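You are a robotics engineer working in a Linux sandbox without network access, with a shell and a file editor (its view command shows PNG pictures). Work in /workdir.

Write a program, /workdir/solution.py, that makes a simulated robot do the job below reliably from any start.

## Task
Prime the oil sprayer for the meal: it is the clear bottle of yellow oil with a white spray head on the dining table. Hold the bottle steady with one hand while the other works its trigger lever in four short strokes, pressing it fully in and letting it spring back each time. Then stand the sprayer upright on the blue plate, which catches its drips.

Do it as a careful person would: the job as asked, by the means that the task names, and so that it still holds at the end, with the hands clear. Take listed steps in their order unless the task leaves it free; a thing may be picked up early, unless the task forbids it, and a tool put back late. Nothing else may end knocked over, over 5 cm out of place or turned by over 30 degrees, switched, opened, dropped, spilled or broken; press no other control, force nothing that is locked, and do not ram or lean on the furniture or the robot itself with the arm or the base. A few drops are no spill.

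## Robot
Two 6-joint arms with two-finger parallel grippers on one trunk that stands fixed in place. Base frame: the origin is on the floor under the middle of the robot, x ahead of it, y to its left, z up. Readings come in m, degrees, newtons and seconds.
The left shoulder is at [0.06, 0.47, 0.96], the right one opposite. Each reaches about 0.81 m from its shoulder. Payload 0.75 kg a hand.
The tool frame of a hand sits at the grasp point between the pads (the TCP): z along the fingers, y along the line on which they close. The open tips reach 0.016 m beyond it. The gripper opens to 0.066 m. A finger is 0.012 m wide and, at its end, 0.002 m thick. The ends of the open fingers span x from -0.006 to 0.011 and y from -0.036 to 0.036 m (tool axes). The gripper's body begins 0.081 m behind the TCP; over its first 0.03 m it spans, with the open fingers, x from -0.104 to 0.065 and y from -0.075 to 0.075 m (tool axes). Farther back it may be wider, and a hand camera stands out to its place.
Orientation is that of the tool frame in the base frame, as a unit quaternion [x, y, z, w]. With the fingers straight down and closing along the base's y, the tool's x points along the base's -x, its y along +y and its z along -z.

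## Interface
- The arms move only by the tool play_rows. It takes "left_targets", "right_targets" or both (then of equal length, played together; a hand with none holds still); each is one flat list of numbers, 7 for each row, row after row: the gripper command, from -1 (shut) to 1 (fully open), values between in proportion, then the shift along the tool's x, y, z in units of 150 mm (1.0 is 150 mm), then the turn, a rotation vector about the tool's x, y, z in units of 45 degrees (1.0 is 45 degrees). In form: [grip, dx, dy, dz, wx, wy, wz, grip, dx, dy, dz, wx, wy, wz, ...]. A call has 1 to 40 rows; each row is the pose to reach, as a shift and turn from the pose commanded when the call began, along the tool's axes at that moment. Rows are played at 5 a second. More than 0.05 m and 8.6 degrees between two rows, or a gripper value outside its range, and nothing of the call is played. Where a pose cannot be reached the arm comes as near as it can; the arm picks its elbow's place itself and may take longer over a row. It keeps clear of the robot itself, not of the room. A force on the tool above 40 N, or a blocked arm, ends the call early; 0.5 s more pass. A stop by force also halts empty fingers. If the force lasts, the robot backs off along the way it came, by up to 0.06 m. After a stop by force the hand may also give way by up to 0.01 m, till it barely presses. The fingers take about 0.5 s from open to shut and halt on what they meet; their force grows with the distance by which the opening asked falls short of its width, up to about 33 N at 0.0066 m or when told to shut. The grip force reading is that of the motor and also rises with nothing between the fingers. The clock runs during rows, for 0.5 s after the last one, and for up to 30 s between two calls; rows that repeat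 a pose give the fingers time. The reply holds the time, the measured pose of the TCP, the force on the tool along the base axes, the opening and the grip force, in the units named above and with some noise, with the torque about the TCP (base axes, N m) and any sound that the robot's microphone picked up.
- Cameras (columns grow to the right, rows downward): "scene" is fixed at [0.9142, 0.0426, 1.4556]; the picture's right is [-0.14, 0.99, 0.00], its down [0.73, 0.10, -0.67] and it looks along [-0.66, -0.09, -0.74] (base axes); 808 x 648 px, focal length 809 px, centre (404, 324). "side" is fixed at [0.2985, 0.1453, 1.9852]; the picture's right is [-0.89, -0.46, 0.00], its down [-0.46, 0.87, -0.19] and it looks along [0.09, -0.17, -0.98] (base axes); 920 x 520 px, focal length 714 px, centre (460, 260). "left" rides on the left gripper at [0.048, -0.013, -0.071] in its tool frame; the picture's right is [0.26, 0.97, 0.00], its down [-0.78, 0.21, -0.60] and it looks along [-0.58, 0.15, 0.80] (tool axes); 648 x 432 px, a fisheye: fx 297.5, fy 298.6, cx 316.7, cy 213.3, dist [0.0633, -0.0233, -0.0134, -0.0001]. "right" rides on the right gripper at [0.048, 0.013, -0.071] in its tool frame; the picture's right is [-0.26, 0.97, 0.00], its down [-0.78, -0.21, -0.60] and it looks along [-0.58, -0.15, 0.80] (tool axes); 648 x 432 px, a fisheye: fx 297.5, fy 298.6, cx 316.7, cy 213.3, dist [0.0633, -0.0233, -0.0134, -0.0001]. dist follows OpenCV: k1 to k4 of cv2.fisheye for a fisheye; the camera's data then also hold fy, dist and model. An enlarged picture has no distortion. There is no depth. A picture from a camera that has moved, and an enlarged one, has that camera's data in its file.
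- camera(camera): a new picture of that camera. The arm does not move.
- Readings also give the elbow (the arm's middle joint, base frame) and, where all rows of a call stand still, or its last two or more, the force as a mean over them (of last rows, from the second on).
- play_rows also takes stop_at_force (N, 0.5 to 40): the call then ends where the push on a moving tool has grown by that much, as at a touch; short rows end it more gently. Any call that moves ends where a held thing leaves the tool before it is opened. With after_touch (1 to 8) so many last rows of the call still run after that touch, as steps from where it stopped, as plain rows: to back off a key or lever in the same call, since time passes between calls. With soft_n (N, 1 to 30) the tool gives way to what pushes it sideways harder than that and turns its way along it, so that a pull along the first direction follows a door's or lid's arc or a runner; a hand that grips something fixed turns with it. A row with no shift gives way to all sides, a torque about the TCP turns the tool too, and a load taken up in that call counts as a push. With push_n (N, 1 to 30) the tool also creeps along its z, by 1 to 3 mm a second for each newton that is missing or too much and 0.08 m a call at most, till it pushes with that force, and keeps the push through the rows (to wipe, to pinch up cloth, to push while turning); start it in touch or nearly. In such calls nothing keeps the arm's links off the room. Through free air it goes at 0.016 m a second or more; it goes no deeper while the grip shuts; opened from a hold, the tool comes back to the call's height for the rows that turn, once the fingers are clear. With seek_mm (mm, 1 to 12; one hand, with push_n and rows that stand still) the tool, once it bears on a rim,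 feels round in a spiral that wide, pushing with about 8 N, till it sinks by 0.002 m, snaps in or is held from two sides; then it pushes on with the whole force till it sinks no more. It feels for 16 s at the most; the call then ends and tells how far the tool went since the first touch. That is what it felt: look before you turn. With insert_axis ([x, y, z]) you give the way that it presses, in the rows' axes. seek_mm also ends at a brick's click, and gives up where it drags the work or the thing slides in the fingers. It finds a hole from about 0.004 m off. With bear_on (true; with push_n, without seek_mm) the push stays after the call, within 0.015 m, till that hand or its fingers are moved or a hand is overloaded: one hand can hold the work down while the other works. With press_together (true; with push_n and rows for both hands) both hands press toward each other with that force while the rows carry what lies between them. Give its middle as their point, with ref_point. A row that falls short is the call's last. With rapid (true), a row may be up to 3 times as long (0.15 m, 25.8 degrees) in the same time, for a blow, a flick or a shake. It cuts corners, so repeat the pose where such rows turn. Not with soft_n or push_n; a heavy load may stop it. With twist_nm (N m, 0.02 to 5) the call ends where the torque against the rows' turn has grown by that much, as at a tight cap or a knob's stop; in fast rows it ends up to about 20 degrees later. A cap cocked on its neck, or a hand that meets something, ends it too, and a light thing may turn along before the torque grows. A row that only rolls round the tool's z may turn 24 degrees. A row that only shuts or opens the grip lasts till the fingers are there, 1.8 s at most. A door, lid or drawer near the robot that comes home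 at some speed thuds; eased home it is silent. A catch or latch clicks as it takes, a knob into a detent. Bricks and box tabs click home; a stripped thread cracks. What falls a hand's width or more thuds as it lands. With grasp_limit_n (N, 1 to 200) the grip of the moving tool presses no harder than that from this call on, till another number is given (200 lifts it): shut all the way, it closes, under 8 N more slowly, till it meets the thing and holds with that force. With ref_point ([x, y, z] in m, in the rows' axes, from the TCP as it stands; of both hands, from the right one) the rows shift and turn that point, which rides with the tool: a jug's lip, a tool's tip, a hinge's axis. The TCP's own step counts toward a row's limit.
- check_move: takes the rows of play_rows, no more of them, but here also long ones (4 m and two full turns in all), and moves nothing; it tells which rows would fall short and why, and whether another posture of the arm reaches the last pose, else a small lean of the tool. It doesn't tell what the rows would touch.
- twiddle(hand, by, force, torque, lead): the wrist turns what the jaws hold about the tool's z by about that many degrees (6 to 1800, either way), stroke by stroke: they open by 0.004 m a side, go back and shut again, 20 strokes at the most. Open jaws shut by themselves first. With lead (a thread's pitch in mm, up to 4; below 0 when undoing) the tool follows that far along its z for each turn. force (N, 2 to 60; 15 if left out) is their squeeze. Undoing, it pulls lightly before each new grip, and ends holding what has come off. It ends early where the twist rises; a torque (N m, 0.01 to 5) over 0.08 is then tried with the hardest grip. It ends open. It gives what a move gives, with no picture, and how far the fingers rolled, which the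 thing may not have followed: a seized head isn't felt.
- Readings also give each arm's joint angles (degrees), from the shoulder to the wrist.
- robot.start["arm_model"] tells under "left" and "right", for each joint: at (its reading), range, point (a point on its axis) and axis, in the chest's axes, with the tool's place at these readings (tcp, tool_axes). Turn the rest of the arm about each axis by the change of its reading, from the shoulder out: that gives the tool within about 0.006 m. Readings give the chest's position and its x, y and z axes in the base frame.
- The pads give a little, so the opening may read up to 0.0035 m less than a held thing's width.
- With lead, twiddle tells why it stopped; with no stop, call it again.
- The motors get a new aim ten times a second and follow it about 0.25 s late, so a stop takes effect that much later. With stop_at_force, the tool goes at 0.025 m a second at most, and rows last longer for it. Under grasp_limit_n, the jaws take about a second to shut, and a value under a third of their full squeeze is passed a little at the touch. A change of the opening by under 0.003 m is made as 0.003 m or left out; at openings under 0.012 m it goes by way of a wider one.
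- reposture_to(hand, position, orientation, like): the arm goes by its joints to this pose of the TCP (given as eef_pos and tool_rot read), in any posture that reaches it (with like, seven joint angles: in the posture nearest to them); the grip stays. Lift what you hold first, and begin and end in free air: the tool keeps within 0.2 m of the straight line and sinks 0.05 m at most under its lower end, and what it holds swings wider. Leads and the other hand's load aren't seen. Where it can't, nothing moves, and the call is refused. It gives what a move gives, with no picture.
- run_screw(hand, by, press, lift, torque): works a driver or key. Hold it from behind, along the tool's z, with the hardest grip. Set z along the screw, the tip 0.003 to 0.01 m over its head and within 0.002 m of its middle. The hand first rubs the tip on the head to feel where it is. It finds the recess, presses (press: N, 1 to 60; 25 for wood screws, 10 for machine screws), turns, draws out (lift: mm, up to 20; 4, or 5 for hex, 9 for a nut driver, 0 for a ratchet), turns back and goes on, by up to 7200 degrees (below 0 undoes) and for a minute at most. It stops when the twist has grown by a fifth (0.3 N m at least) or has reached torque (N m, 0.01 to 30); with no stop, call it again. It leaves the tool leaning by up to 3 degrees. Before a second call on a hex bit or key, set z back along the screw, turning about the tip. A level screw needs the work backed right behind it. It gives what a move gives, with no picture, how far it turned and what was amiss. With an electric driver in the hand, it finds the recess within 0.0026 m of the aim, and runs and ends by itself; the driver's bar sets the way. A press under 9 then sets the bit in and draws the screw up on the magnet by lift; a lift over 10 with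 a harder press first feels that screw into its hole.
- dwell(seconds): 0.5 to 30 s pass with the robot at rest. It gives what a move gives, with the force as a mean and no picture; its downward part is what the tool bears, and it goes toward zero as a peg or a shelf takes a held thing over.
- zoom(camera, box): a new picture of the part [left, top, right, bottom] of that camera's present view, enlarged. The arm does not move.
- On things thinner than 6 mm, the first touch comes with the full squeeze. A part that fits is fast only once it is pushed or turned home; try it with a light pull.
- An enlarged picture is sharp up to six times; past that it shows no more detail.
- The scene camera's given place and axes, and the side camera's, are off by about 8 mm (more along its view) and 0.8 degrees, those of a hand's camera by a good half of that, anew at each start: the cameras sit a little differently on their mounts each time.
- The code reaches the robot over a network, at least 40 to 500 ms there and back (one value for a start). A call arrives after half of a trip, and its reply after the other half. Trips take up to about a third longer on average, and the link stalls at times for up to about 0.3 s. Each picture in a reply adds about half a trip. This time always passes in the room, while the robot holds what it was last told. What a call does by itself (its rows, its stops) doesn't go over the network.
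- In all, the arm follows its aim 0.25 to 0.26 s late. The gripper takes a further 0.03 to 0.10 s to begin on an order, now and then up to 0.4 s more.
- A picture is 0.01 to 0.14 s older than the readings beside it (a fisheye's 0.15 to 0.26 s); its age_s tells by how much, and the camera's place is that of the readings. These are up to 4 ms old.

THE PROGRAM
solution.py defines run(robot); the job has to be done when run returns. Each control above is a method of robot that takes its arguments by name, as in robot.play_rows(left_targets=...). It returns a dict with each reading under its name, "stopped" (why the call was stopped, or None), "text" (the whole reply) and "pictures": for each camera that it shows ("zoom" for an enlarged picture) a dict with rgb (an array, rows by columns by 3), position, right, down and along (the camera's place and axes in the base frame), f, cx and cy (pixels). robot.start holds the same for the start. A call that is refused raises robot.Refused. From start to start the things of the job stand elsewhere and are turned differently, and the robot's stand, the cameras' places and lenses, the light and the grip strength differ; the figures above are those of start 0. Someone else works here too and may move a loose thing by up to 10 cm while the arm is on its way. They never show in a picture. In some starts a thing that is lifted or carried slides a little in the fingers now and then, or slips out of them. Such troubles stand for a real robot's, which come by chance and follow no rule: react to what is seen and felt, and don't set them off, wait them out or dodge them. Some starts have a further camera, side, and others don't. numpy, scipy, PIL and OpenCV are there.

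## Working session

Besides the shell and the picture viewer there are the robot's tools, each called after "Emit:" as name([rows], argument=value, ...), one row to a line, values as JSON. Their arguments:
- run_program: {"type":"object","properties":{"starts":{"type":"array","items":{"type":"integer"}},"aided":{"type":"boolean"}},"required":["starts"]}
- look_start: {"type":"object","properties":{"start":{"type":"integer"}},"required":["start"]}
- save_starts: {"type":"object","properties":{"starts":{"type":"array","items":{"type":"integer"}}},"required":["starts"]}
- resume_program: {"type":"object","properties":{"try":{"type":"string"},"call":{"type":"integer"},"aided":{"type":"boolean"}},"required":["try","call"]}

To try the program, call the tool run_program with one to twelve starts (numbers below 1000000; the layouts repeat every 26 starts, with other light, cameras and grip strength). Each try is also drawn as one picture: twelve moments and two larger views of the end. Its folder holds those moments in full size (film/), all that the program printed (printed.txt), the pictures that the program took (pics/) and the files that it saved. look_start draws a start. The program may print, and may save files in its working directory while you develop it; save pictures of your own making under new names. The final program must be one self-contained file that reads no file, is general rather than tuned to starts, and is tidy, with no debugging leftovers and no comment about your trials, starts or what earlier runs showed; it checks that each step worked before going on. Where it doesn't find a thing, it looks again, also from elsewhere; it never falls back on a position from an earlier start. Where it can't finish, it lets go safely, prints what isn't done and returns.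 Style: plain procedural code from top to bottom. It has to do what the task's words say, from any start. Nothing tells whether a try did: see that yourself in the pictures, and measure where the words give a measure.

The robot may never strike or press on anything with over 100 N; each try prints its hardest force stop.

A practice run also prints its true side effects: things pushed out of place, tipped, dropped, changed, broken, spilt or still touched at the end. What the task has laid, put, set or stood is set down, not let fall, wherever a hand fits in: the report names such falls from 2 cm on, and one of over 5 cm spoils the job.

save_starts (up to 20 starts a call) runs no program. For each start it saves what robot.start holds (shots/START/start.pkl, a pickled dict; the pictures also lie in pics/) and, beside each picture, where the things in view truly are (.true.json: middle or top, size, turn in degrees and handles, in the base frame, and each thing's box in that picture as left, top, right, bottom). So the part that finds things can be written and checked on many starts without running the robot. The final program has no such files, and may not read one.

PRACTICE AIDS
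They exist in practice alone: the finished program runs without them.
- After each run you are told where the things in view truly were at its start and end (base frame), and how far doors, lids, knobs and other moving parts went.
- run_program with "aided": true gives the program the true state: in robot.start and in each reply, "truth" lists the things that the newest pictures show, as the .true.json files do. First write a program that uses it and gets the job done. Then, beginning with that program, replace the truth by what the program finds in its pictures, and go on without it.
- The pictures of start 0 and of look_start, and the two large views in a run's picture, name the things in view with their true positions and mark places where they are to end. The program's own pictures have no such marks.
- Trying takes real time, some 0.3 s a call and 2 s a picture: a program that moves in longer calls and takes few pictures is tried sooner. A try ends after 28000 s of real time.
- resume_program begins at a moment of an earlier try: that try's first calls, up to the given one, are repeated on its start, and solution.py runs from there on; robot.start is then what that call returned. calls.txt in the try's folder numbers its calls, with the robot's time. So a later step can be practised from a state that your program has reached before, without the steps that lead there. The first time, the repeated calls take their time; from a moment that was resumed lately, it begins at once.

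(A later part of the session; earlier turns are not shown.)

```bash
cd /workdir; wc -l src/*.py; cat src/00_head.py src/20_motion.py
```

```text
   77 src/00_head.py
  514 src/10_vision.py
  196 src/20_motion.py
  141 src/30_plan.py
  479 src/40_job.py
 1407 total
from contextlib import suppress
from types import SimpleNamespace

import cv2
import numpy as np
from scipy.ndimage import gaussian_filter1d, map_coordinates, maximum_filter1d
from scipy.spatial.transform import Rotation

UP = np.array([0.0, 0.0, 1.0])
TABLE = 0.75
PLATE_RADIUS = 0.105
PLATE_RIM = 0.02
PLATE_FLOOR = 0.005
OBSTACLE_RADIUS = 0.04
OIL_RADIUS, OIL_HEIGHTS = 0.0277, (0.005, 0.095)
NECK_RADIUS, NECK_HEIGHTS = 0.0224, (0.136, 0.171)
HEAD_RADIUS, HEAD_HEIGHTS = 0.0233, (0.176, 0.24)
MIDDLE = np.array([0.0, 0.0, 0.09])
PIVOT = np.array([0.0311, 0.0, 0.22])
TRIGGER_RADIUS = 0.0046
TRIGGER_LENGTH = 0.055
TRIGGER_SLANT = 19.7
TRIGGER_STOP = 19.9
TRIGGER_IN = 18.4
TRIGGER_OUT = 10.0
WEAK_MERIT, FAIR_MERIT, GOOD_MERIT, SURE_MERIT = 1.45, 1.7, 1.9, 2.1
NOZZLE_ANGLES = np.arange(-180, 180, 4)
FINGER = np.array([[-0.0223, 0.0056, -0.04], [-0.0018, 0.0, 0.0178], [0.0079, 0.0, 0.0178],
                   [0.0079, 0.0027, 0.0178], [0.0162, 0.0191, -0.022]])

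SIDE = {"left": 1, "right": -1}
OTHER = {"left": "right", "right": "left"}
SHOULDER = {hand: np.array([0.06, 0.47 * side, 0.96]) for hand, side in SIDE.items()}
MIRROR = {"left": np.array([-1, 1, 1, -1, 1, -1]), "right": np.ones(6)}
UPPER_ARM = np.array([0.06, 0.0, 0.3])
FOREARM = 0.3
HAND = 0.2
SAG = np.array([0.0, -1.3, -0.55, 0.0, 0.0, 0.0])
SLACK = np.array([0.15, 1.05, 0.5, 0.0, 0.0, 0.0])
SLACK_GAIN = 10
GIVE = np.array([0.38, 0.32, 0.3, 0.45, 0.45, 3.0])
WEIGHT = 3.5
ROW_UNITS = np.repeat([0.15, np.radians(45)], 3)

PLATFORM_FRONT = 0.18
GRASP_HEIGHT = 0.112
GRASP_PITCH = 15
LOOK_PITCH = 30
LOOK_DISTANCE = 0.14
PRESS_POINT = np.array([0.05, 0.0, 0.176])
PRESS_OVERLAP = 0.009
BRACING = np.array([1, 0.4, 0.4, 1, 1, 1])
LIGHTEST_PUSH = 8
HARDEST_PUSH = 30
PRESS_ROLL = 6
PRESS_PITCH = 8
FINGER_WEDGE = -7.4
EASY_STRETCH, LONGEST_STRETCH = 0.55, 0.58
HOVER = 0.038
LEG = 0.05
DIRECTIONS = np.arange(-150, 151, 5)
REGRASP_COST = 2.5
EASY_LIFT, HARDEST_LIFT, EASY_LOWERING = 2.06, 2.13, 2.26
CLEARANCE = 0.17
LOOKOUTS = [(40, -18, 87, -3, 93, 10), (29, -3, 70, 3, 108, -30), (13, 13, 49, 10, 113, -63)]
HELD_OPENING = 0.058
GREATEST_SKEW = 16
READY_GAP = 0.036
STROKES = 4
ATTEMPTS = 30
FRUITLESS_GRASPS = 8


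class Trouble(Exception):
    """A step did not go as planned."""




# ---------------------------------------------------------------- the arms

def aim(direction, pitch):
    """Tool axes for fingers that point along an azimuth, pitch degrees below level, camera underneath."""
    return turn("z", direction) @ turn("y", 90 + pitch)


def forward(hand, joints):
    """Tool pose for the angles of base, shoulder, elbow and the three wrist joints."""
    base, shoulder, elbow, twist, bend, roll = joints
    upper = turn("z", base) @ turn("y", shoulder)
    fore = upper @ turn("y", elbow)
    tool = fore @ turn("ZYZ", [twist, bend, roll])
    return SHOULDER[hand] + upper @ UPPER_ARM + FOREARM * fore[:, 2] + HAND * tool[:, 2], tool


def inverse(hand, tcp, tool):
    """Joint angles for a tool pose, with the elbow up and the wrist bent upward, as work at the table needs."""
    wrist = tcp - HAND * tool[:, 2] - SHOULDER[hand]
    stretch, upper = np.linalg.norm(wrist), np.linalg.norm(UPPER_ARM)
    slope = np.degrees(np.arccos(wrist[2] / stretch))

    def corner(near, far):
        return np.degrees(np.arccos(np.clip((near ** 2 + stretch ** 2 - far ** 2) / (2 * near * stretch), -1, 1)))

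    shoulder = slope - corner(upper, FOREARM) - np.degrees(np.arcsin(UPPER_ARM[0] / upper))
    fore = slope + corner(FOREARM, upper)
    rest = (turn("z", azimuth(wrist)) @ turn("y", fore)).T @ tool
    return np.array([azimuth(wrist), shoulder, fore - shoulder, azimuth(-rest[:, 2]),
                     -np.degrees(np.arccos(np.clip(rest[2, 2], -1, 1))), azimuth(rest[2] * [1, -1, 0])])


def stretch_of(hand, pose):
    return np.linalg.norm(pose[0] - HAND * pose[1][:, 2] - SHOULDER[hand])


def raised(hand, pose):
    """Joint angles that have the wrist as at a pose, but high above everything on the table, with the elbow bent."""
    joints, place = inverse(hand, *pose), pose[0] + CLEARANCE * UP
    place -= max(stretch_of(hand, (place, pose[1])) - EASY_STRETCH, 0) * heading(joints[0])
    return np.append(inverse(hand, place, pose[1])[:3], joints[3:])


def burden(hand, pose):
    """A measure of the weight on the shoulder. Not far above HARDEST_LIFT, it can hold the bottle but not raise it."""
    tcp, wrist = (np.linalg.norm((pose[0] - back * pose[1][:, 2] - SHOULDER[hand])[:2]) for back in (0, HAND))
    return (turn("y", inverse(hand, *pose)[1]) @ UPPER_ARM)[0] + wrist + 2 * tcp


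def call(job, name, **arguments):
    reply = getattr(job.robot, name)(**arguments)
    if "left_eef_pos" in reply:
        job.readings = reply
    return reply


def pose_of(job, hand):
    return (np.array(job.readings[hand + "_eef_pos"]),
            Rotation.from_quat(job.readings[hand + "_tool_rot"]).as_matrix())


def joints_of(job, hand):
    return inverse(hand, *pose_of(job, hand))


def rotation_vector(matrix):
    return Rotation.from_matrix(matrix).as_rotvec()


def pose_error(job, hand, goal):
    """The shift and the turn (rotation vector) that would take a hand to a goal pose."""
    tcp, tool = pose_of(job, hand)
    return np.array([goal[0] - tcp, rotation_vector(goal[1] @ tool.T)])


def push_lead(hand, joints, force, offset=(0, 0, 0)):
    """How far each joint must be led, in degrees, for the tool to exert a force at an offset along its axes."""
    places = [tcp + tool @ offset for tcp, tool in
              (forward(hand, joints + np.degrees(step)) for step in 1e-4 * np.eye(7, 6))]
    return GIVE * ((places[:6] - places[6]) @ force) / 1e-4


def sag(job, hand, joints):
    """The lead with which an arm stays at these joint angles under its own weight and its load."""
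    return SAG + job.trim[hand] + push_lead(hand, joints, WEIGHT * UP * (hand == job.holder))


def travel(job, hand, joints, halvings=2):
    """Swing an arm through free air to the given joint angles, in shorter legs if one is refused."""
    lead = SAG + np.clip(SLACK_GAIN * (joints - joints_of(job, hand)), -SLACK, SLACK)
    tcp, tool = forward(hand, joints + lead)
    try:
        reply = call(job, "reposture_to", hand=hand, position=tcp.tolist(),
                     orientation=Rotation.from_matrix(tool).as_quat().tolist(),
                     like=np.insert(joints * MIRROR[hand], 2, 0).tolist())
    except job.robot.Refused as refusal:
        if not halvings:
            raise Trouble(f"the {hand} arm finds no way: {refusal}") from refusal
        halfway = (np.delete(job.readings[hand + "_joint angles"], 2) * MIRROR[hand] + joints) / 2
        for leg in (halfway, joints):
            travel(job, hand, leg, halvings - 1)
        return
    job.lead[hand], job.trim[hand] = lead, np.zeros(6)
    if reply["stopped"]:
        raise Trouble(f"the {hand} arm was stopped on its way: {reply['stopped']}")


def descend(job, hand, pose):
    """Take a hand from up high to a pose near the table, coming down from straight above."""
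    travel(job, hand, raised(hand, pose))
    job.low[hand] = True
    travel(job, hand, inverse(hand, *pose))


def play(job, aims, **options):
    """Take arms through lists of joint aims, the first of which is the one that they have now."""
    targets = {}
    for hand, (start, *rest) in aims.items():
        origin, axes = forward(hand, start)
        poses = (forward(hand, joints) for joints in rest)
        steps = [np.append((tcp - origin) @ axes, rotation_vector(axes.T @ tool)) for tcp, tool in poses]
        targets[hand + "_targets"] = np.insert(steps / ROW_UNITS, 0, job.grip[hand], 1).ravel().tolist()
    stopped = call(job, "play_rows", **targets, **options)["stopped"]
    for hand in aims:
        joints = joints_of(job, hand)
        balance = sag(job, hand, joints)
        job.lead[hand] = balance + np.clip(aims[hand][-1] - joints - balance, -SLACK, SLACK) * (not stopped)
    return stopped


def drive(job, hand, goal, speed, **options):
    """Play one straight move and return why it was stopped, if it was.

    Friction leaves every joint some slack: each is led by that much the way it has to go, and let go at the end.
    """
    (tcp, tool), (shift, twist) = pose_of(job, hand), pose_error(job, hand, goal)
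    rows = int(np.clip(np.ceil(5 * (np.linalg.norm(shift) + 0.3 * np.linalg.norm(twist)) / speed), 2, 36))
    joints = joints_of(job, hand)
    aims = [joints + job.lead[hand]]
    slack = job.lead[hand] - sag(job, hand, joints)
    for phase in np.linspace(0, 1, rows + 1)[1:]:
        part = phase - 0.1 * np.sin(2 * np.pi * phase)
        before, joints = joints, inverse(hand, tcp + part * shift, spin(part * twist) @ tool)
        slack = np.clip(slack + SLACK_GAIN * (joints - before), -SLACK, SLACK)
        aims.append(joints + sag(job, hand, joints) + slack)
    return play(job, {hand: aims + [aims[-1]] * 3 + [aims[-1] - slack]}, **options)


def settle(job, hand):
    """Aim an arm at where it is, so that it presses on nothing and its joints have no slack taken up."""
    try:
        travel(job, hand, joints_of(job, hand), 0)
    except Trouble:
        drive(job, hand, pose_of(job, hand), 0.02)


def overburdened(job, hand):
    return hand == job.holder and burden(hand, pose_of(job, hand)) > HARDEST_LIFT


def spare_shoulder(job, hand, goal):
    """The goal, put a little farther out if that saves an overburdened shoulder from having to rise."""
    base, shoulder = joints_of(job, hand)[:2]
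    for farther in np.arange(0, 0.021, 0.002) * overburdened(job, hand):
        eased = goal[0] + farther * heading(base), goal[1]
        if inverse(hand, *eased)[1] > shoulder:
            return eased
    return goal


def move(job, hand, goal, speed, tolerance):
    """Move in a straight line and correct until the readings show the hand at its goal, or its load slipping.

    What shoulder and elbow fall short by is put down to gravity and kept as a trim for the moves that follow.
    """
    opening = job.readings[hand + "_opening"]
    for _ in range(5):
        goal = spare_shoulder(job, hand, goal)
        if np.linalg.norm(pose_error(job, hand, goal) * [[1], [0.1]], axis=1).max() < tolerance:
            return
        stopped = drive(job, hand, goal, speed)
        if stopped:
            raise Trouble(f"a move of the {hand} hand was stopped: {stopped}")
        if hand == job.holder and abs(job.readings[hand + "_opening"] - opening) > 0.004:
            return
        shortfall = (inverse(hand, *goal) - joints_of(job, hand)) * (SAG != 0)
        job.trim[hand] = np.clip(job.trim[hand] + 0.6 * shortfall, -1.5, 1.5)
    if np.linalg.norm(pose_error(job, hand, goal)[0]) > tolerance + 0.006:
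        raise Trouble(f"the {hand} hand does not get to its goal")


def set_grip(job, hand, grip):
    job.grip[hand] = grip
    call(job, "play_rows", **{hand + "_targets": [grip, 0, 0, 0, 0, 0, 0] * 4})
```

```bash
cd /workdir; cat src/30_plan.py
```

```text
# ---------------------------------------------------------------- planning

def hold_pose(foot, direction, standoff=0.0):
    """The tool pose for a grasp round the glass from the side, or for a place short of it."""
    return foot + GRASP_HEIGHT * UP - standoff * heading(direction), aim(direction, GRASP_PITCH)


def backed_off(pose, rise):
    """The pose from which a hand takes its first look, before it goes in to a working pose."""
    direction = azimuth(pose[1][:, 2])
    return pose[0] + rise * UP - LOOK_DISTANCE * heading(direction), aim(direction, LOOK_PITCH)


def trigger_tip(sprayer):
    return sprayer["foot"] + sprayer["axes"] @ PRESS_POINT


def press_pose(sprayer, skew, standoff=0.0):
    """The tool pose that has the side of the fingers ready before the trigger, or a place short of it.

    skew is the angle from the holding hand's direction to the nozzle. Whatever it is, the two hands face
    each other, so that the push goes straight onto a holding finger and does not tip the bottle between the pads.
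    """
    side = np.sign(skew)
    axes = sprayer["axes"] @ turn("z", 90 * side - skew)
    return (trigger_tip(sprayer) + axes @ [READY_GAP, side * (PRESS_OVERLAP - standoff), 0],
            axes @ turn("y", PRESS_ROLL) @ aim(side * (90 + FINGER_WEDGE), PRESS_PITCH))


def viewing_pose(hand, sprayer, skew, standoff=0.115):
    """The press pose, moved back and aside so that the hand's camera has the sprayer between the open fingers."""
    place, attitude = press_pose(sprayer, skew, standoff)
    aside = 0.08 * np.sign(skew) - 0.016 * SIDE[hand]
    return place + aside * attitude[:, 1] - 0.02 * UP, attitude


def strain(hand, pose):
    """A cost that grows as an arm nears its limits and is infinite beyond them."""
    stretch = stretch_of(hand, pose)
    _, shoulder, _, twist, bend, _ = inverse(hand, *pose)
    excess = np.array([1 - (LONGEST_STRETCH - stretch) / 0.07, (0.3 - stretch) / 0.1, (shoulder - 50) / 13,
                       (abs(twist) - 115) / 35, (-bend - 70) / 30])
    return np.inf if excess.max() > 1 else (np.maximum(excess, 0) ** 2).sum()


def hold_cost(scene, hand, foot, direction, standoff=0.0, easy=EASY_LIFT):
    """The cost of holding the bottle at a spot, with room for the hand to come and go by standoff."""
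    trail = foot - np.arange(0.04, 0.13 + standoff, 0.02)[:, None] * heading(direction)
    room = np.linalg.norm((scene.obstacles[:, None] - trail)[..., :2], axis=2).min(initial=1) - OBSTACLE_RADIUS
    if room < 0.03 or trail[-1, 0] < PLATFORM_FRONT + 0.02:
        return np.inf
    pose = hold_pose(foot, direction)
    return max(strain(hand, pose), strain(hand, backed_off(pose, 0.02)) if standoff else 0) \
        + 2 * (max(0.08 - room, 0) / 0.04) ** 2 + (max(burden(hand, pose) - easy, 0) / 0.05) ** 2


def grasp_costs(scene, hand, foot, easy=EASY_LIFT):
    return np.array([hold_cost(scene, hand, foot, direction, 0.1, easy) for direction in DIRECTIONS])


def way_clear(scene, hand, start, end):
    """Whether the held bottle can go straight from one (foot, direction) to another."""
    return all(np.isfinite(hold_cost(scene, hand, start[0] + part * (end[0] - start[0]),
                                     start[1] + part * (end[1] - start[1])))
               for part in np.linspace(0.15, 0.85, 6))


def leverage(foot, direction):
    """The longer of the lever arms that a push in a direction has about the arms' base joints."""
    return max(abs(np.cross(foot - shoulder, heading(direction))[2]) for shoulder in SHOULDER.values())


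def spare_spots(scene):
    """Where the bottle can stand beside the plate: on bare table, or on the way to where it was found."""
    way = (scene.home - scene.plate) * [1, 1, 0]
    spots = [*scene.room, *(scene.plate + away * unit(way) for away in np.arange(0.015, np.linalg.norm(way) + 0.02, 0.03))]
    return [spot for spot in spots if np.linalg.norm(spot - scene.plate) > PLATE_RADIUS + 0.055]


def choose_station(scene, hand, skew):
    """The cheapest (cost, foot, direction) at which one hand holds the bottle for the other to press.

    skew is the angle from the holding hand's direction to the nozzle.
    """
    stations = []
    for foot in (scene.plate, scene.plate + 0.02 * heading(azimuth(SHOULDER[hand] - scene.plate)), *spare_spots(scene)):
        for direction in -SIDE[hand] * np.arange(50, 131, 2.5):
            sprayer = upright(foot + HOVER * UP, direction + skew)
            poses = press_pose(sprayer, skew), backed_off(viewing_pose(OTHER[hand], sprayer, skew, 0), -0.01)
            cost = hold_cost(scene, hand, foot, direction, easy=HARDEST_LIFT) + 5 * np.linalg.norm(foot - scene.plate) \
                + (max(leverage(foot, direction + 90) - 0.44, 0) / 0.04) ** 2 \
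                + max(strain(OTHER[hand], pose) for pose in poses)
            stations.append((cost, foot, direction))
    return min(stations, key=lambda station: station[0])


def choose_placing(scene, hand, direction):
    """The cheapest (cost, foot, direction) with which a hand that points in a direction stands the bottle on the plate."""
    costs = grasp_costs(scene, hand, scene.plate, EASY_LOWERING) + np.abs(DIRECTIONS - direction) / 100
    return costs.min(), scene.plate, DIRECTIONS[costs.argmin()]


def plan_grasp(scene, primed, tried):
    """The next grasp: the one that finishes the job or, failing that, one that stands the bottle handier.

    To be primed, the bottle has to be held with its trigger to one side of the hand.
    What remains to be done is costed for each spot (first axis) and each way the nozzle may point (second axis).
    A grasp costs more each time that it has been tried at this spot.
    """
    nozzles, nozzle = np.arange(0, 360, 5), round(scene.nozzle / 5) % 72
    skews = (nozzles[:, None] - DIRECTIONS) // 5 % 72
    spots = [scene.foot, *spare_spots(scene)]
    costs = {hand: np.array([grasp_costs(scene, hand, spot) for spot in spots]) for hand in SIDE}
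    for hand, direction, foot in tried:
        costs[hand][0] += 0.7 * (np.abs(DIRECTIONS - direction) < 12) * (np.linalg.norm(foot - scene.foot) < 0.04)
    remaining = np.full((len(spots), len(nozzles)), np.inf)
    options = []
    for hand in SIDE:
        placing = choose_placing(scene, hand, -90 * SIDE[hand])
        for skew in (90, -90):
            cost, foot, direction = (0, *placing[1:]) if primed else choose_station(scene, hand, skew)
            askew = wrap(nozzles[skews] - skew) * (not primed)
            total = cost + placing[0] + costs[hand][:, None] + np.where(np.abs(askew) > 7, np.inf, (askew / 8) ** 2)
            remaining = np.minimum(remaining, total.min(2))
            options += [(value, hand, grasp, foot, direction, True) for grasp, value in zip(DIRECTIONS, total[0, nozzle])]
    for _ in range(3):
        onward = REGRASP_COST + maximum_filter1d(remaining, 3, mode="wrap")
        leaving = {hand: costs[hand][:, None] + onward[:, (nozzles[:, None] + DIRECTIONS) // 5 % 72] for hand in SIDE}
        for hand in SIDE:
            remaining = np.minimum(remaining, (costs[hand][:, None] + leaving[hand].min((0, 2))[skews]).min(2))
    for hand in SIDE:
        for spot, ending in zip(spots, leaving[hand]):
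            total = costs[hand][0][:, None] + ending[skews[nozzle]] + np.abs(DIRECTIONS - DIRECTIONS[:, None]) / 200 \
                + np.linalg.norm(spot - scene.foot)
            options += [(total[i, k], hand, DIRECTIONS[i], spot, DIRECTIONS[k], False) for i, k in np.argwhere(total < np.inf)]
    for cost, hand, grasp, foot, direction, final in sorted(options, key=lambda option: option[0]):
        if cost < np.inf and way_clear(scene, hand, (scene.foot, grasp), (foot, direction)):
            return SimpleNamespace(hand=hand, grasp=grasp, foot=foot, direction=direction, final=final, cost=cost)
    raise Trouble("no hand can take the sprayer where it stands")
```

```bash
cd /workdir; cat src/40_job.py
```

```text
# ---------------------------------------------------------------- surveying the table

def look(job, camera):
    view = make_view(call(job, "camera", camera=camera)["pictures"][camera], job.gains[camera])
    if camera not in SIDE:
        return view
    return mounted(view, job.mounts[camera], *pose_of(job, camera), job.readings[camera + "_opening"])


def park(job, hand, lookout):
    joints = lookout * MIRROR[hand]
    if np.linalg.norm(pose_error(job, hand, forward(hand, joints))) > 0.05:
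        travel(job, hand, joints)


def slide_to_level(view, foot, level):
    """Where a bottle's foot is, given its height: one picture tells little of its distance."""
    ray = foot - view["eye"]
    return foot + ray * (level - foot[2]) / ray[2]


def survey(job):
    """Find the sprayer, its nozzle, the plate and the obstacles, looking from more places if need be.

    A hand's camera is centimetres off from afar, so all views are shifted to agree on the sprayer's place,
    with the scene camera if it sees it. Returns None if the sprayer or the plate is not in sight.
    """
    free = [hand for hand in ("right", "left") if hand != job.holder]
    level = held_foot(job)[2] if job.holder else TABLE
    sightings = []
    for lookout in LOOKOUTS:
        for hand in free:
            park(job, hand, lookout)
        for camera in ("scene", *free):
            view = look(job, camera)
            fit = search_sprayer(view, level, 2 + 5 * (camera in SIDE) + 3 * bool(job.holder))
            if fit and not (job.holder and np.linalg.norm(fit["foot"] - held_foot(job)) > 0.12):
                sightings.append(SimpleNamespace(view=view, fit=fit, fixed=camera == "scene",
                                                 foot=slide_to_level(view, fit["foot"], level)))
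        if not sightings:
            continue
        clearest = max(sightings, key=lambda seen: merit(seen.fit))
        agreeing = [seen for seen in sightings if np.linalg.norm(seen.foot - clearest.foot) < 0.11]
        agreeing.sort(key=lambda seen: (seen.fixed, merit(seen.fit)), reverse=True)
        views = [dict(seen.view, eye=seen.view["eye"] + agreeing[0].foot - seen.foot) for seen in agreeing]
        plate = next((middle for middle in map(search_plate, views) if middle is not None), None)
        scores = sum(nozzle_scores(seen.view, seen.fit) for seen in agreeing)
        if job.scene:
            scores += nozzle_guess(job.scene.nozzle, 15)
        nozzle = NOZZLE_ANGLES[scores.argmax()]
        lead = scores.max() - scores[np.abs(wrap(NOZZLE_ANGLES - nozzle)) > 30].max()
        sure = agreeing[0].fixed and (lead > 2 or job.strokes == STROKES)
        if plate is not None and (sure or job.holder or lookout is LOOKOUTS[-1]):
            foot = on_table(agreeing[0].foot)
            if not job.holder and np.linalg.norm(foot - plate) < 0.07:
                foot = slide_to_level(views[0], foot, TABLE + PLATE_FLOOR)
            return SimpleNamespace(foot=foot, nozzle=nozzle, plate=plate, fixed=agreeing[0].fixed,
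                                   home=job.scene.home if job.scene else foot, room=search_room(views, foot, plate),
                                   obstacles=np.concatenate([search_obstacles(view, foot, plate) for view in views]))
    return None


# ---------------------------------------------------------------- holding the bottle

def on_table(point):
    return np.append(point[:2], TABLE)


def direction_of(job, hand):
    return azimuth(pose_of(job, hand)[1][:, 2])


def held_sprayer(job):
    """The pose of the held bottle by the holding arm's readings."""
    tcp, tool = pose_of(job, job.holder)
    return {"foot": tcp + tool @ job.held["foot"], "axes": tool @ job.held["axes"], "pressed": 0.0}


def held_foot(job):
    """Where the held bottle's foot is in the survey's frame."""
    return held_sprayer(job)["foot"] - job.shift


def held_skew(job):
    """The angle from the holding hand's direction to the nozzle."""
    return wrap(azimuth(held_sprayer(job)["axes"][:, 0]) - direction_of(job, job.holder))


def round_glass(job):
    """Whether the holding fingers are as far apart as the glass is wide."""
    return abs(job.readings[job.holder + "_opening"] - HELD_OPENING) < 0.005


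def remember_hold(job, sprayer):
    tcp, tool = pose_of(job, job.holder)
    job.held = {"foot": (sprayer["foot"] - tcp) @ tool, "axes": tool.T @ sprayer["axes"]}


def measure_hold(job):
    """See how the bottle sits in the hand; returns the view."""
    view, expected = look(job, job.holder), held_sprayer(job)
    sprayer = fit_sprayer(view, expected, (0.01, 0.01, 0.03), 14)
    if merit(sprayer) < FAIR_MERIT or not round_glass(job):
        slid = dict(expected, foot=expected["foot"] - 0.025 * expected["axes"][:, 2])
        fits = [fit_sprayer(view, slid, (0.02, 0.02, 0.025), 25, lower) for lower in ("oil", "neck")]
        tcp = pose_of(job, job.holder)[0]
        fits = [fit for fit in fits if np.linalg.norm(np.cross(fit["foot"] - tcp, fit["axes"][:, 2])) < 0.015]
        sprayer = max([sprayer, *fits], key=lambda fit: merit(fit) + 0.15 * (fit is sprayer))
    if merit(sprayer) < WEAK_MERIT or job.readings[job.holder + "_opening"] < HEAD_RADIUS:
        raise Trouble("the bottle is not seen between the fingers")
    remember_hold(job, sprayer)
    return view


def grip_is_firm(job):
    """Whether the bottle still sits where the fingers closed on it."""
    axis = job.held["axes"][:, 2]
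    return (round_glass(job) and np.linalg.norm(job.held["foot"] + GRASP_HEIGHT * axis) < 0.012
            and axis @ aim(0, GRASP_PITCH)[2] > np.cos(np.radians(12)))


def has_moved(job):
    """Whether the scene camera now sees the sprayer somewhere else than it did in the survey."""
    view = look(job, "scene")
    fit = job.scene.fixed and search_sprayer(view, TABLE, 2)
    return bool(fit) and np.linalg.norm(slide_to_level(view, fit["foot"], job.scene.foot[2]) - job.scene.foot) > 0.025


def grasp(job, hand, direction):
    """Close a hand round the glass, steering by its own camera. The open fingers clear it by 3 mm."""
    sprayer = upright(job.scene.foot, job.scene.nozzle)
    descend(job, hand, backed_off(hold_pose(sprayer["foot"], direction), 0.02))
    if has_moved(job):
        raise Trouble("the sprayer has been moved")
    standoff, scores = LOOK_DISTANCE, nozzle_guess(job.scene.nozzle, 10)
    for _ in range(10):
        view = look(job, hand)
        sprayer = fit_sprayer(view, sprayer, 0.008 + 2.6 * standoff ** 2, 4 + 20 * standoff)
        if merit(sprayer) < (GOOD_MERIT if standoff else WEAK_MERIT):
            raise Trouble("the sprayer is not where it was")
        scores += nozzle_scores(view, sprayer)
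        if standoff == LOOK_DISTANCE:
            sprayer["foot"][2] = max(sprayer["foot"][2], TABLE - 0.01)
        lean = spin(np.cross(UP, sprayer["axes"][:, 2]))
        place, attitude = hold_pose(np.zeros(3), direction, standoff)
        offset = pose_error(job, hand, (sprayer["foot"] + lean @ place, attitude))[0] @ attitude
        if standoff > 0.05 or (np.abs(offset) < [0.005, 0.0015 if standoff else 0.004, 0.005]).all():
            if not standoff:
                break
            standoff = next(nearer for nearer in (0.08, 0.033, 0.0) if nearer < standoff)
        place, attitude = hold_pose(np.zeros(3), direction, standoff)
        goal = sprayer["foot"] + lean @ place, lean @ attitude
        drive(job, hand, goal, 0.04 + standoff / 2)
        move(job, hand, goal, 0.04, 0.004)
    else:
        raise Trouble("the fingers do not get round the bottle")
    set_grip(job, hand, -1)
    job.holder = hand
    job.shift = sprayer["foot"] - job.scene.foot
    job.plumb = sprayer["axes"][:, 2], direction
    remember_hold(job, pointed(sprayer, NOZZLE_ANGLES[scores.argmax()]))
    measure_hold(job)
    if not grip_is_firm(job):
        raise Trouble("the bottle sits badly between the fingers")


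def carry_pose(job, foot, direction):
    """The tool pose that has the held bottle upright, with its foot at a place of the survey's frame.

    What stood upright at the grasp leans a little by the arm's readings; part of that error turns with the hand.
    """
    attitude, (plumb, grasped) = aim(direction, GRASP_PITCH), job.plumb
    plumb = unit(plumb + turn("z", direction - grasped) @ plumb)
    attitude = spin(np.cross(attitude @ job.held["axes"][:, 2], plumb)) @ attitude
    return foot + job.shift - attitude @ job.held["foot"], attitude


def can_stand(job, shift=0):
    """Whether there is level ground under the held bottle, or so far beside it, and not the rim of the plate."""
    return not 0.035 < np.linalg.norm(on_table(held_foot(job) + shift) - job.scene.plate) < PLATE_RADIUS + 0.04


def draw_in(job):
    """Slide a bottle that stands too far out to be lifted a little way toward the shoulder."""
    hand = job.holder
    for _ in range(4):
        inward = -0.015 * heading(joints_of(job, hand)[0])
        if not (overburdened(job, hand) and can_stand(job, inward) and grip_is_firm(job)):
            return
        tcp, tool = pose_of(job, hand)
        drive(job, hand, (tcp + inward + 0.002 * UP, tool), 0.03)
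        measure_hold(job)


def carry(job, foot, direction):
    """Lift the bottle and take it over a spot in short legs, checking the hold after each."""
    hand = job.holder
    start, facing = on_table(held_foot(job)), direction_of(job, hand)
    legs = int(np.ceil(max(np.linalg.norm(foot - start) / LEG, abs(direction - facing) / 30, 1)))
    for part in np.linspace(0, 1, legs + 1):
        waypoint = start + part * (foot - start)
        crossing = part < 1 and 0.035 < np.linalg.norm(waypoint - job.scene.plate) < PLATE_RADIUS + 0.07
        waypoint[2] = TABLE + HOVER + 0.007 * crossing
        for _ in range(3):
            move(job, hand, carry_pose(job, waypoint, facing + part * (direction - facing)), 0.06, 0.005)
            measure_hold(job)
            if not grip_is_firm(job) and can_stand(job):
                raise Trouble("the bottle has slid in the fingers")
            if held_foot(job)[2] > TABLE + HOVER - 0.01:
                break
        else:
            raise Trouble("the bottle does not stay up")


def bring(job, choose, tolerance):
    """Carry the bottle to the place that choose names, until a look shows it there and the plate where it was."""
    for _ in range(4):
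        cost, foot, direction = choose()
        if not np.isfinite(cost):
            raise Trouble("the holding hand does not reach the place where the bottle has to go")
        carry(job, foot, direction)
        seen = survey(job)
        plate = search_plate(look(job, "scene")) if job.scene.fixed else None
        plate = job.scene.plate if plate is None else plate
        reached = plate + seen.foot - seen.plate if seen else on_table(held_foot(job))
        error = np.linalg.norm(reached - foot) + np.linalg.norm(plate - job.scene.plate)
        job.shift = job.shift + on_table(held_foot(job)) - reached
        job.scene.plate = plate
        if error < tolerance:
            return


def bring_over_plate(job):
    bring(job, lambda: choose_placing(job.scene, job.holder, direction_of(job, job.holder)), 0.015)


def straighten(job):
    """Turn the hand so that a bottle that has tipped between the pads hangs upright again."""
    hand = job.holder
    for _ in range(3):
        measure_hold(job)
        foot = held_foot(job)
        goal = carry_pose(job, np.append(foot[:2], max(foot[2], TABLE + 0.02)), direction_of(job, hand))
        if np.linalg.norm(pose_error(job, hand, goal)[1]) < np.radians(4):
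            return
        move(job, hand, goal, 0.04, 0.005)


def set_down(job):
    """Lower the bottle in short steps until something bears it."""
    hand = job.holder
    goal, tool = pose_of(job, hand)
    for _ in range(18):
        before, goal = pose_of(job, hand)[0][2], goal - 0.01 * UP
        drive(job, hand, (goal, tool), 0.02)
        height = pose_of(job, hand)[0][2]
        if (before - height < 0.003 and height - goal[2] > 0.017) or job.readings[hand + "_opening"] < HEAD_RADIUS:
            return
    raise Trouble("the bottle finds nothing to stand on")


def release(job):
    """Take the pressure off the bottle, open the hand and centre it, as the bottle may settle against a finger."""
    hand, sprayer = job.holder, held_sprayer(job)
    job.holder, job.scene.nozzle = None, azimuth(sprayer["axes"][:, 0])
    settle(job, hand)
    set_grip(job, hand, 1)
    for _ in range(3):
        sprayer = fit_sprayer(look(job, hand), sprayer, 0.01, 8)
        (tcp, tool), axis = pose_of(job, hand), sprayer["axes"][:, 2]
        aside = np.cross(axis, np.cross(sprayer["foot"] - tcp, axis)) @ tool[:, 1]
        if merit(sprayer) < FAIR_MERIT or abs(aside) < 0.0015:
            return
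        drive(job, hand, (tcp + np.clip(aside, -0.005, 0.005) * tool[:, 1], tool), 0.02)


def withdraw(job, hand):
    """Draw an empty hand back along its fingers, raise it clear of the table and open it.

    A hand that has worked the trigger first steps aside from it.
    """
    tcp, tool = pose_of(job, hand)
    if job.holder:
        tcp = tcp + 0.015 * held_sprayer(job)["axes"][:, 0]
        drive(job, hand, (tcp, tool), 0.05)
    back = tcp - 0.09 * heading(direction_of(job, hand)), tool
    drive(job, hand, back, 0.05)
    travel(job, hand, raised(hand, back))
    job.low[hand] = False
    if job.grip[hand] < 1:
        set_grip(job, hand, 1)


def let_go(job):
    """Stand the bottle on level ground, if it is held, and take both hands away from the table."""
    holder = job.holder
    for hand in SIDE:
        if job.low[hand] and hand != holder:
            withdraw(job, hand)
    if not holder:
        return
    if not can_stand(job):
        with suppress(Trouble):
            bring_over_plate(job)
    if job.readings[holder + "_opening"] > HEAD_RADIUS:
        with suppress(Trouble):
            straighten(job)
        set_down(job)
    release(job)
    withdraw(job, holder)


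# ---------------------------------------------------------------- working the trigger

def trigger_angle(job):
    """How far the trigger is pressed, in degrees, as the holding hand's camera sees it."""
    view = measure_hold(job)
    sprayer = fit_trigger(view, held_sprayer(job))
    if sprayer["quality"].get("trigger", 0) < 0.3:
        raise Trouble("the holding hand does not see the trigger")
    remember_hold(job, sprayer)
    return sprayer["pressed"]


def sight_trigger(job, hand, skew):
    """Bring the free hand to where its camera shows the held sprayer well; returns the sprayer as seen from there.

    If the trigger turns out to be too far for that arm, the holding hand brings it nearer.
    """
    sprayer = upright(held_foot(job), azimuth(held_sprayer(job)["axes"][:, 0]))
    descend(job, hand, backed_off(viewing_pose(hand, sprayer, skew, 0), -0.01))
    for near in range(6):
        view = look(job, hand)
        fits = [fit_sprayer(view, sprayer, 0.03 if near else 0.06, 9, lower) for lower in ("oil", "neck")]
        seen = max((refine_sprayer(view, fit, list(CUES), (0.004, 3, 1, 0.01), [4, 3, 2, 2]) for fit in fits), key=merit)
        if merit(seen) < SURE_MERIT:
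            break
        surprise = trigger_tip(seen) - trigger_tip(sprayer)
        sprayer["foot"] += surprise
        excess = stretch_of(hand, press_pose(sprayer, skew)) - LONGEST_STRETCH
        if excess > 0.003:
            nearer = -(excess + 0.005) * heading(inverse(hand, *press_pose(sprayer, skew))[0])
            carry(job, on_table(held_foot(job)) + nearer, direction_of(job, job.holder))
            sprayer["foot"] += nearer
        elif near and np.linalg.norm(surprise) < 0.012:
            return seen
        move(job, hand, viewing_pose(hand, sprayer, skew), 0.08, 0.004)
    raise Trouble("the free hand does not find the trigger")


def approach_trigger(job, hand, skew):
    """Close the free hand and line it up with the trigger; returns the pose to press from.

    The bottle hangs upright, so a lean that it seems to have is an error in the hand's readings,
    and the way to the trigger is turned back by as much.
    """
    sprayer = sight_trigger(job, hand, skew)
    way = trigger_tip(sprayer) - pose_of(job, hand)[0]
    sprayer["foot"] += spin(np.cross(sprayer["axes"][:, 2], UP)) @ way - way
    set_grip(job, hand, -1)
    move(job, hand, press_pose(sprayer, skew, 0.055), 0.08, 0.004)
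    return press_pose(sprayer, skew)


def stroke(job, hand, side):
    """Press the trigger ever harder until it is seen at its stop or goes no farther, and let it spring back.

    The pressing hand swings about its wrist while both arms brace against the force. Shoulders and elbows leave
    part of it to their friction, which keeps the force that the robot reckons from its motors under its limit.
    """
    holder, (tcp, tool) = job.holder, pose_of(job, hand)
    outward, axis = side * pose_of(job, holder)[1][:, 1], held_sprayer(job)["axes"][:, 2]
    joints = {name: joints_of(job, name) for name in SIDE}
    brace = {hand: BRACING * push_lead(hand, joints[hand], -outward),
             holder: BRACING * push_lead(holder, joints[holder], outward, trigger_tip(job.held))}
    now = rest = {name: joints[name] + job.lead[name] for name in SIDE}
    angles = {}
    try:
        while True:
            swung = spin(side * (READY_GAP - 0.002 + 0.0006 * job.push) / HAND * axis) @ tool
            aims = {name: rest[name] + job.push * brace[name] for name in SIDE}
            aims[hand] += inverse(hand, tcp + HAND * (swung - tool)[:, 2], swung) - joints[hand]
            stopped = play(job, {name: np.linspace(now[name], aims[name], 5) for name in SIDE})
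            now = {name: joints_of(job, name) + job.lead[name] for name in SIDE} if stopped else aims
            angles[job.push] = trigger_angle(job)
            angle = max(angles.values())
            alike = [push for push in angles if angles[push] > angle - 0.6]
            if len(alike) > 1 and angle > TRIGGER_IN - 1.5 * (len(alike) > 2):
                job.fully_in, job.push = min(angle - 0.6, job.fully_in), alike[0]
            last_try = stopped or job.push >= HARDEST_PUSH or not grip_is_firm(job)
            if angle > job.fully_in or (last_try and angle > TRIGGER_IN):
                job.strokes += 1
                return
            if stopped:
                return
            if last_try or (angle < TRIGGER_OUT / 2 and job.push > 12):
                raise Trouble("the trigger does not go fully in")
            job.push = min(job.push + np.clip(0.03 * job.push * (20 - angle), 2, 4.5), HARDEST_PUSH)
    finally:
        play(job, {name: np.linspace(now[name], rest[name], 5) for name in SIDE})


def prime(job):
    """Work the trigger until the sprayer has had all its strokes."""
    hand, skew = OTHER[job.holder], held_skew(job)
    place, attitude = approach_trigger(job, hand, skew)
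    place -= trigger_tip(held_sprayer(job))
    job.fully_in, job.push = TRIGGER_STOP, LIGHTEST_PUSH
    for _ in range(STROKES + 3):
        if trigger_angle(job) > TRIGGER_OUT:
            raise Trouble("the trigger has not sprung back")
        if job.strokes == STROKES:
            withdraw(job, hand)
            return
        if not grip_is_firm(job):
            raise Trouble("the bottle has slid in the fingers")
        move(job, hand, (place + trigger_tip(held_sprayer(job)), attitude), 0.08, 0.003)
        settle(job, hand)
        stroke(job, hand, np.sign(skew))
    raise Trouble("the strokes keep being stopped")


# ---------------------------------------------------------------- the job

def begin(robot):
    job = SimpleNamespace(robot=robot, readings=robot.start, scene=None, holder=None,
                          strokes=0, tried=[], fruitless=0,
                          grip=dict.fromkeys(SIDE, 1), low=dict.fromkeys(SIDE, False),
                          lead=dict.fromkeys(SIDE, np.zeros(6)), trim=dict.fromkeys(SIDE, np.zeros(6)))
    pictures = robot.start["pictures"]
    job.gains = {camera: colour_gains(pictures[camera]["rgb"]) for camera in ("scene", *SIDE)}
    job.mounts = {hand: calibrate_mount(make_view(pictures[hand], job.gains[hand]), *pose_of(job, hand),
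                                        robot.start[hand + "_opening"]) for hand in SIDE}
    return job


def handle_sprayer(job):
    """Take the sprayer and finish the job with it, or else bring it where it stands handier for the next grasp."""
    plan = plan_grasp(job.scene, job.strokes == STROKES, job.tried)
    job.tried.append((plan.hand, plan.grasp, job.scene.foot))
    job.fruitless += 1
    grasp(job, plan.hand, plan.grasp)
    job.fruitless = 0
    draw_in(job)
    if not plan.final:
        bring(job, lambda: (0, plan.foot, plan.direction), 0.02)
        return
    if job.strokes < STROKES:
        skew = held_skew(job)
        if abs(abs(skew) - 90) > GREATEST_SKEW:
            raise Trouble("the trigger does not point to the side of the holding hand")
        bring(job, lambda: choose_station(job.scene, plan.hand, skew), 0.025)
        prime(job)
    bring_over_plate(job)


def run(robot):
    job = begin(robot)
    for attempt in range(ATTEMPTS + 1):
        placed = False
        try:
            let_go(job)
            scene = survey(job) or survey(job)
            placed = scene is not None and np.linalg.norm(scene.foot - scene.plate) < 0.035
            if placed and job.strokes == STROKES:
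                print("The sprayer is primed and stands on the blue plate.")
                return
            if not scene or attempt >= ATTEMPTS - 1 or job.fruitless == FRUITLESS_GRASPS:
                break
            job.scene = scene
            handle_sprayer(job)
        except (Trouble, robot.Refused) as trouble:
            print(f"Starting again: {trouble}")
    if job.strokes < STROKES:
        print(f"Not done: {STROKES - job.strokes} of the {STROKES} strokes are missing.")
    if not placed:
        print("Not done: the sprayer is not seen standing on the blue plate.")
```

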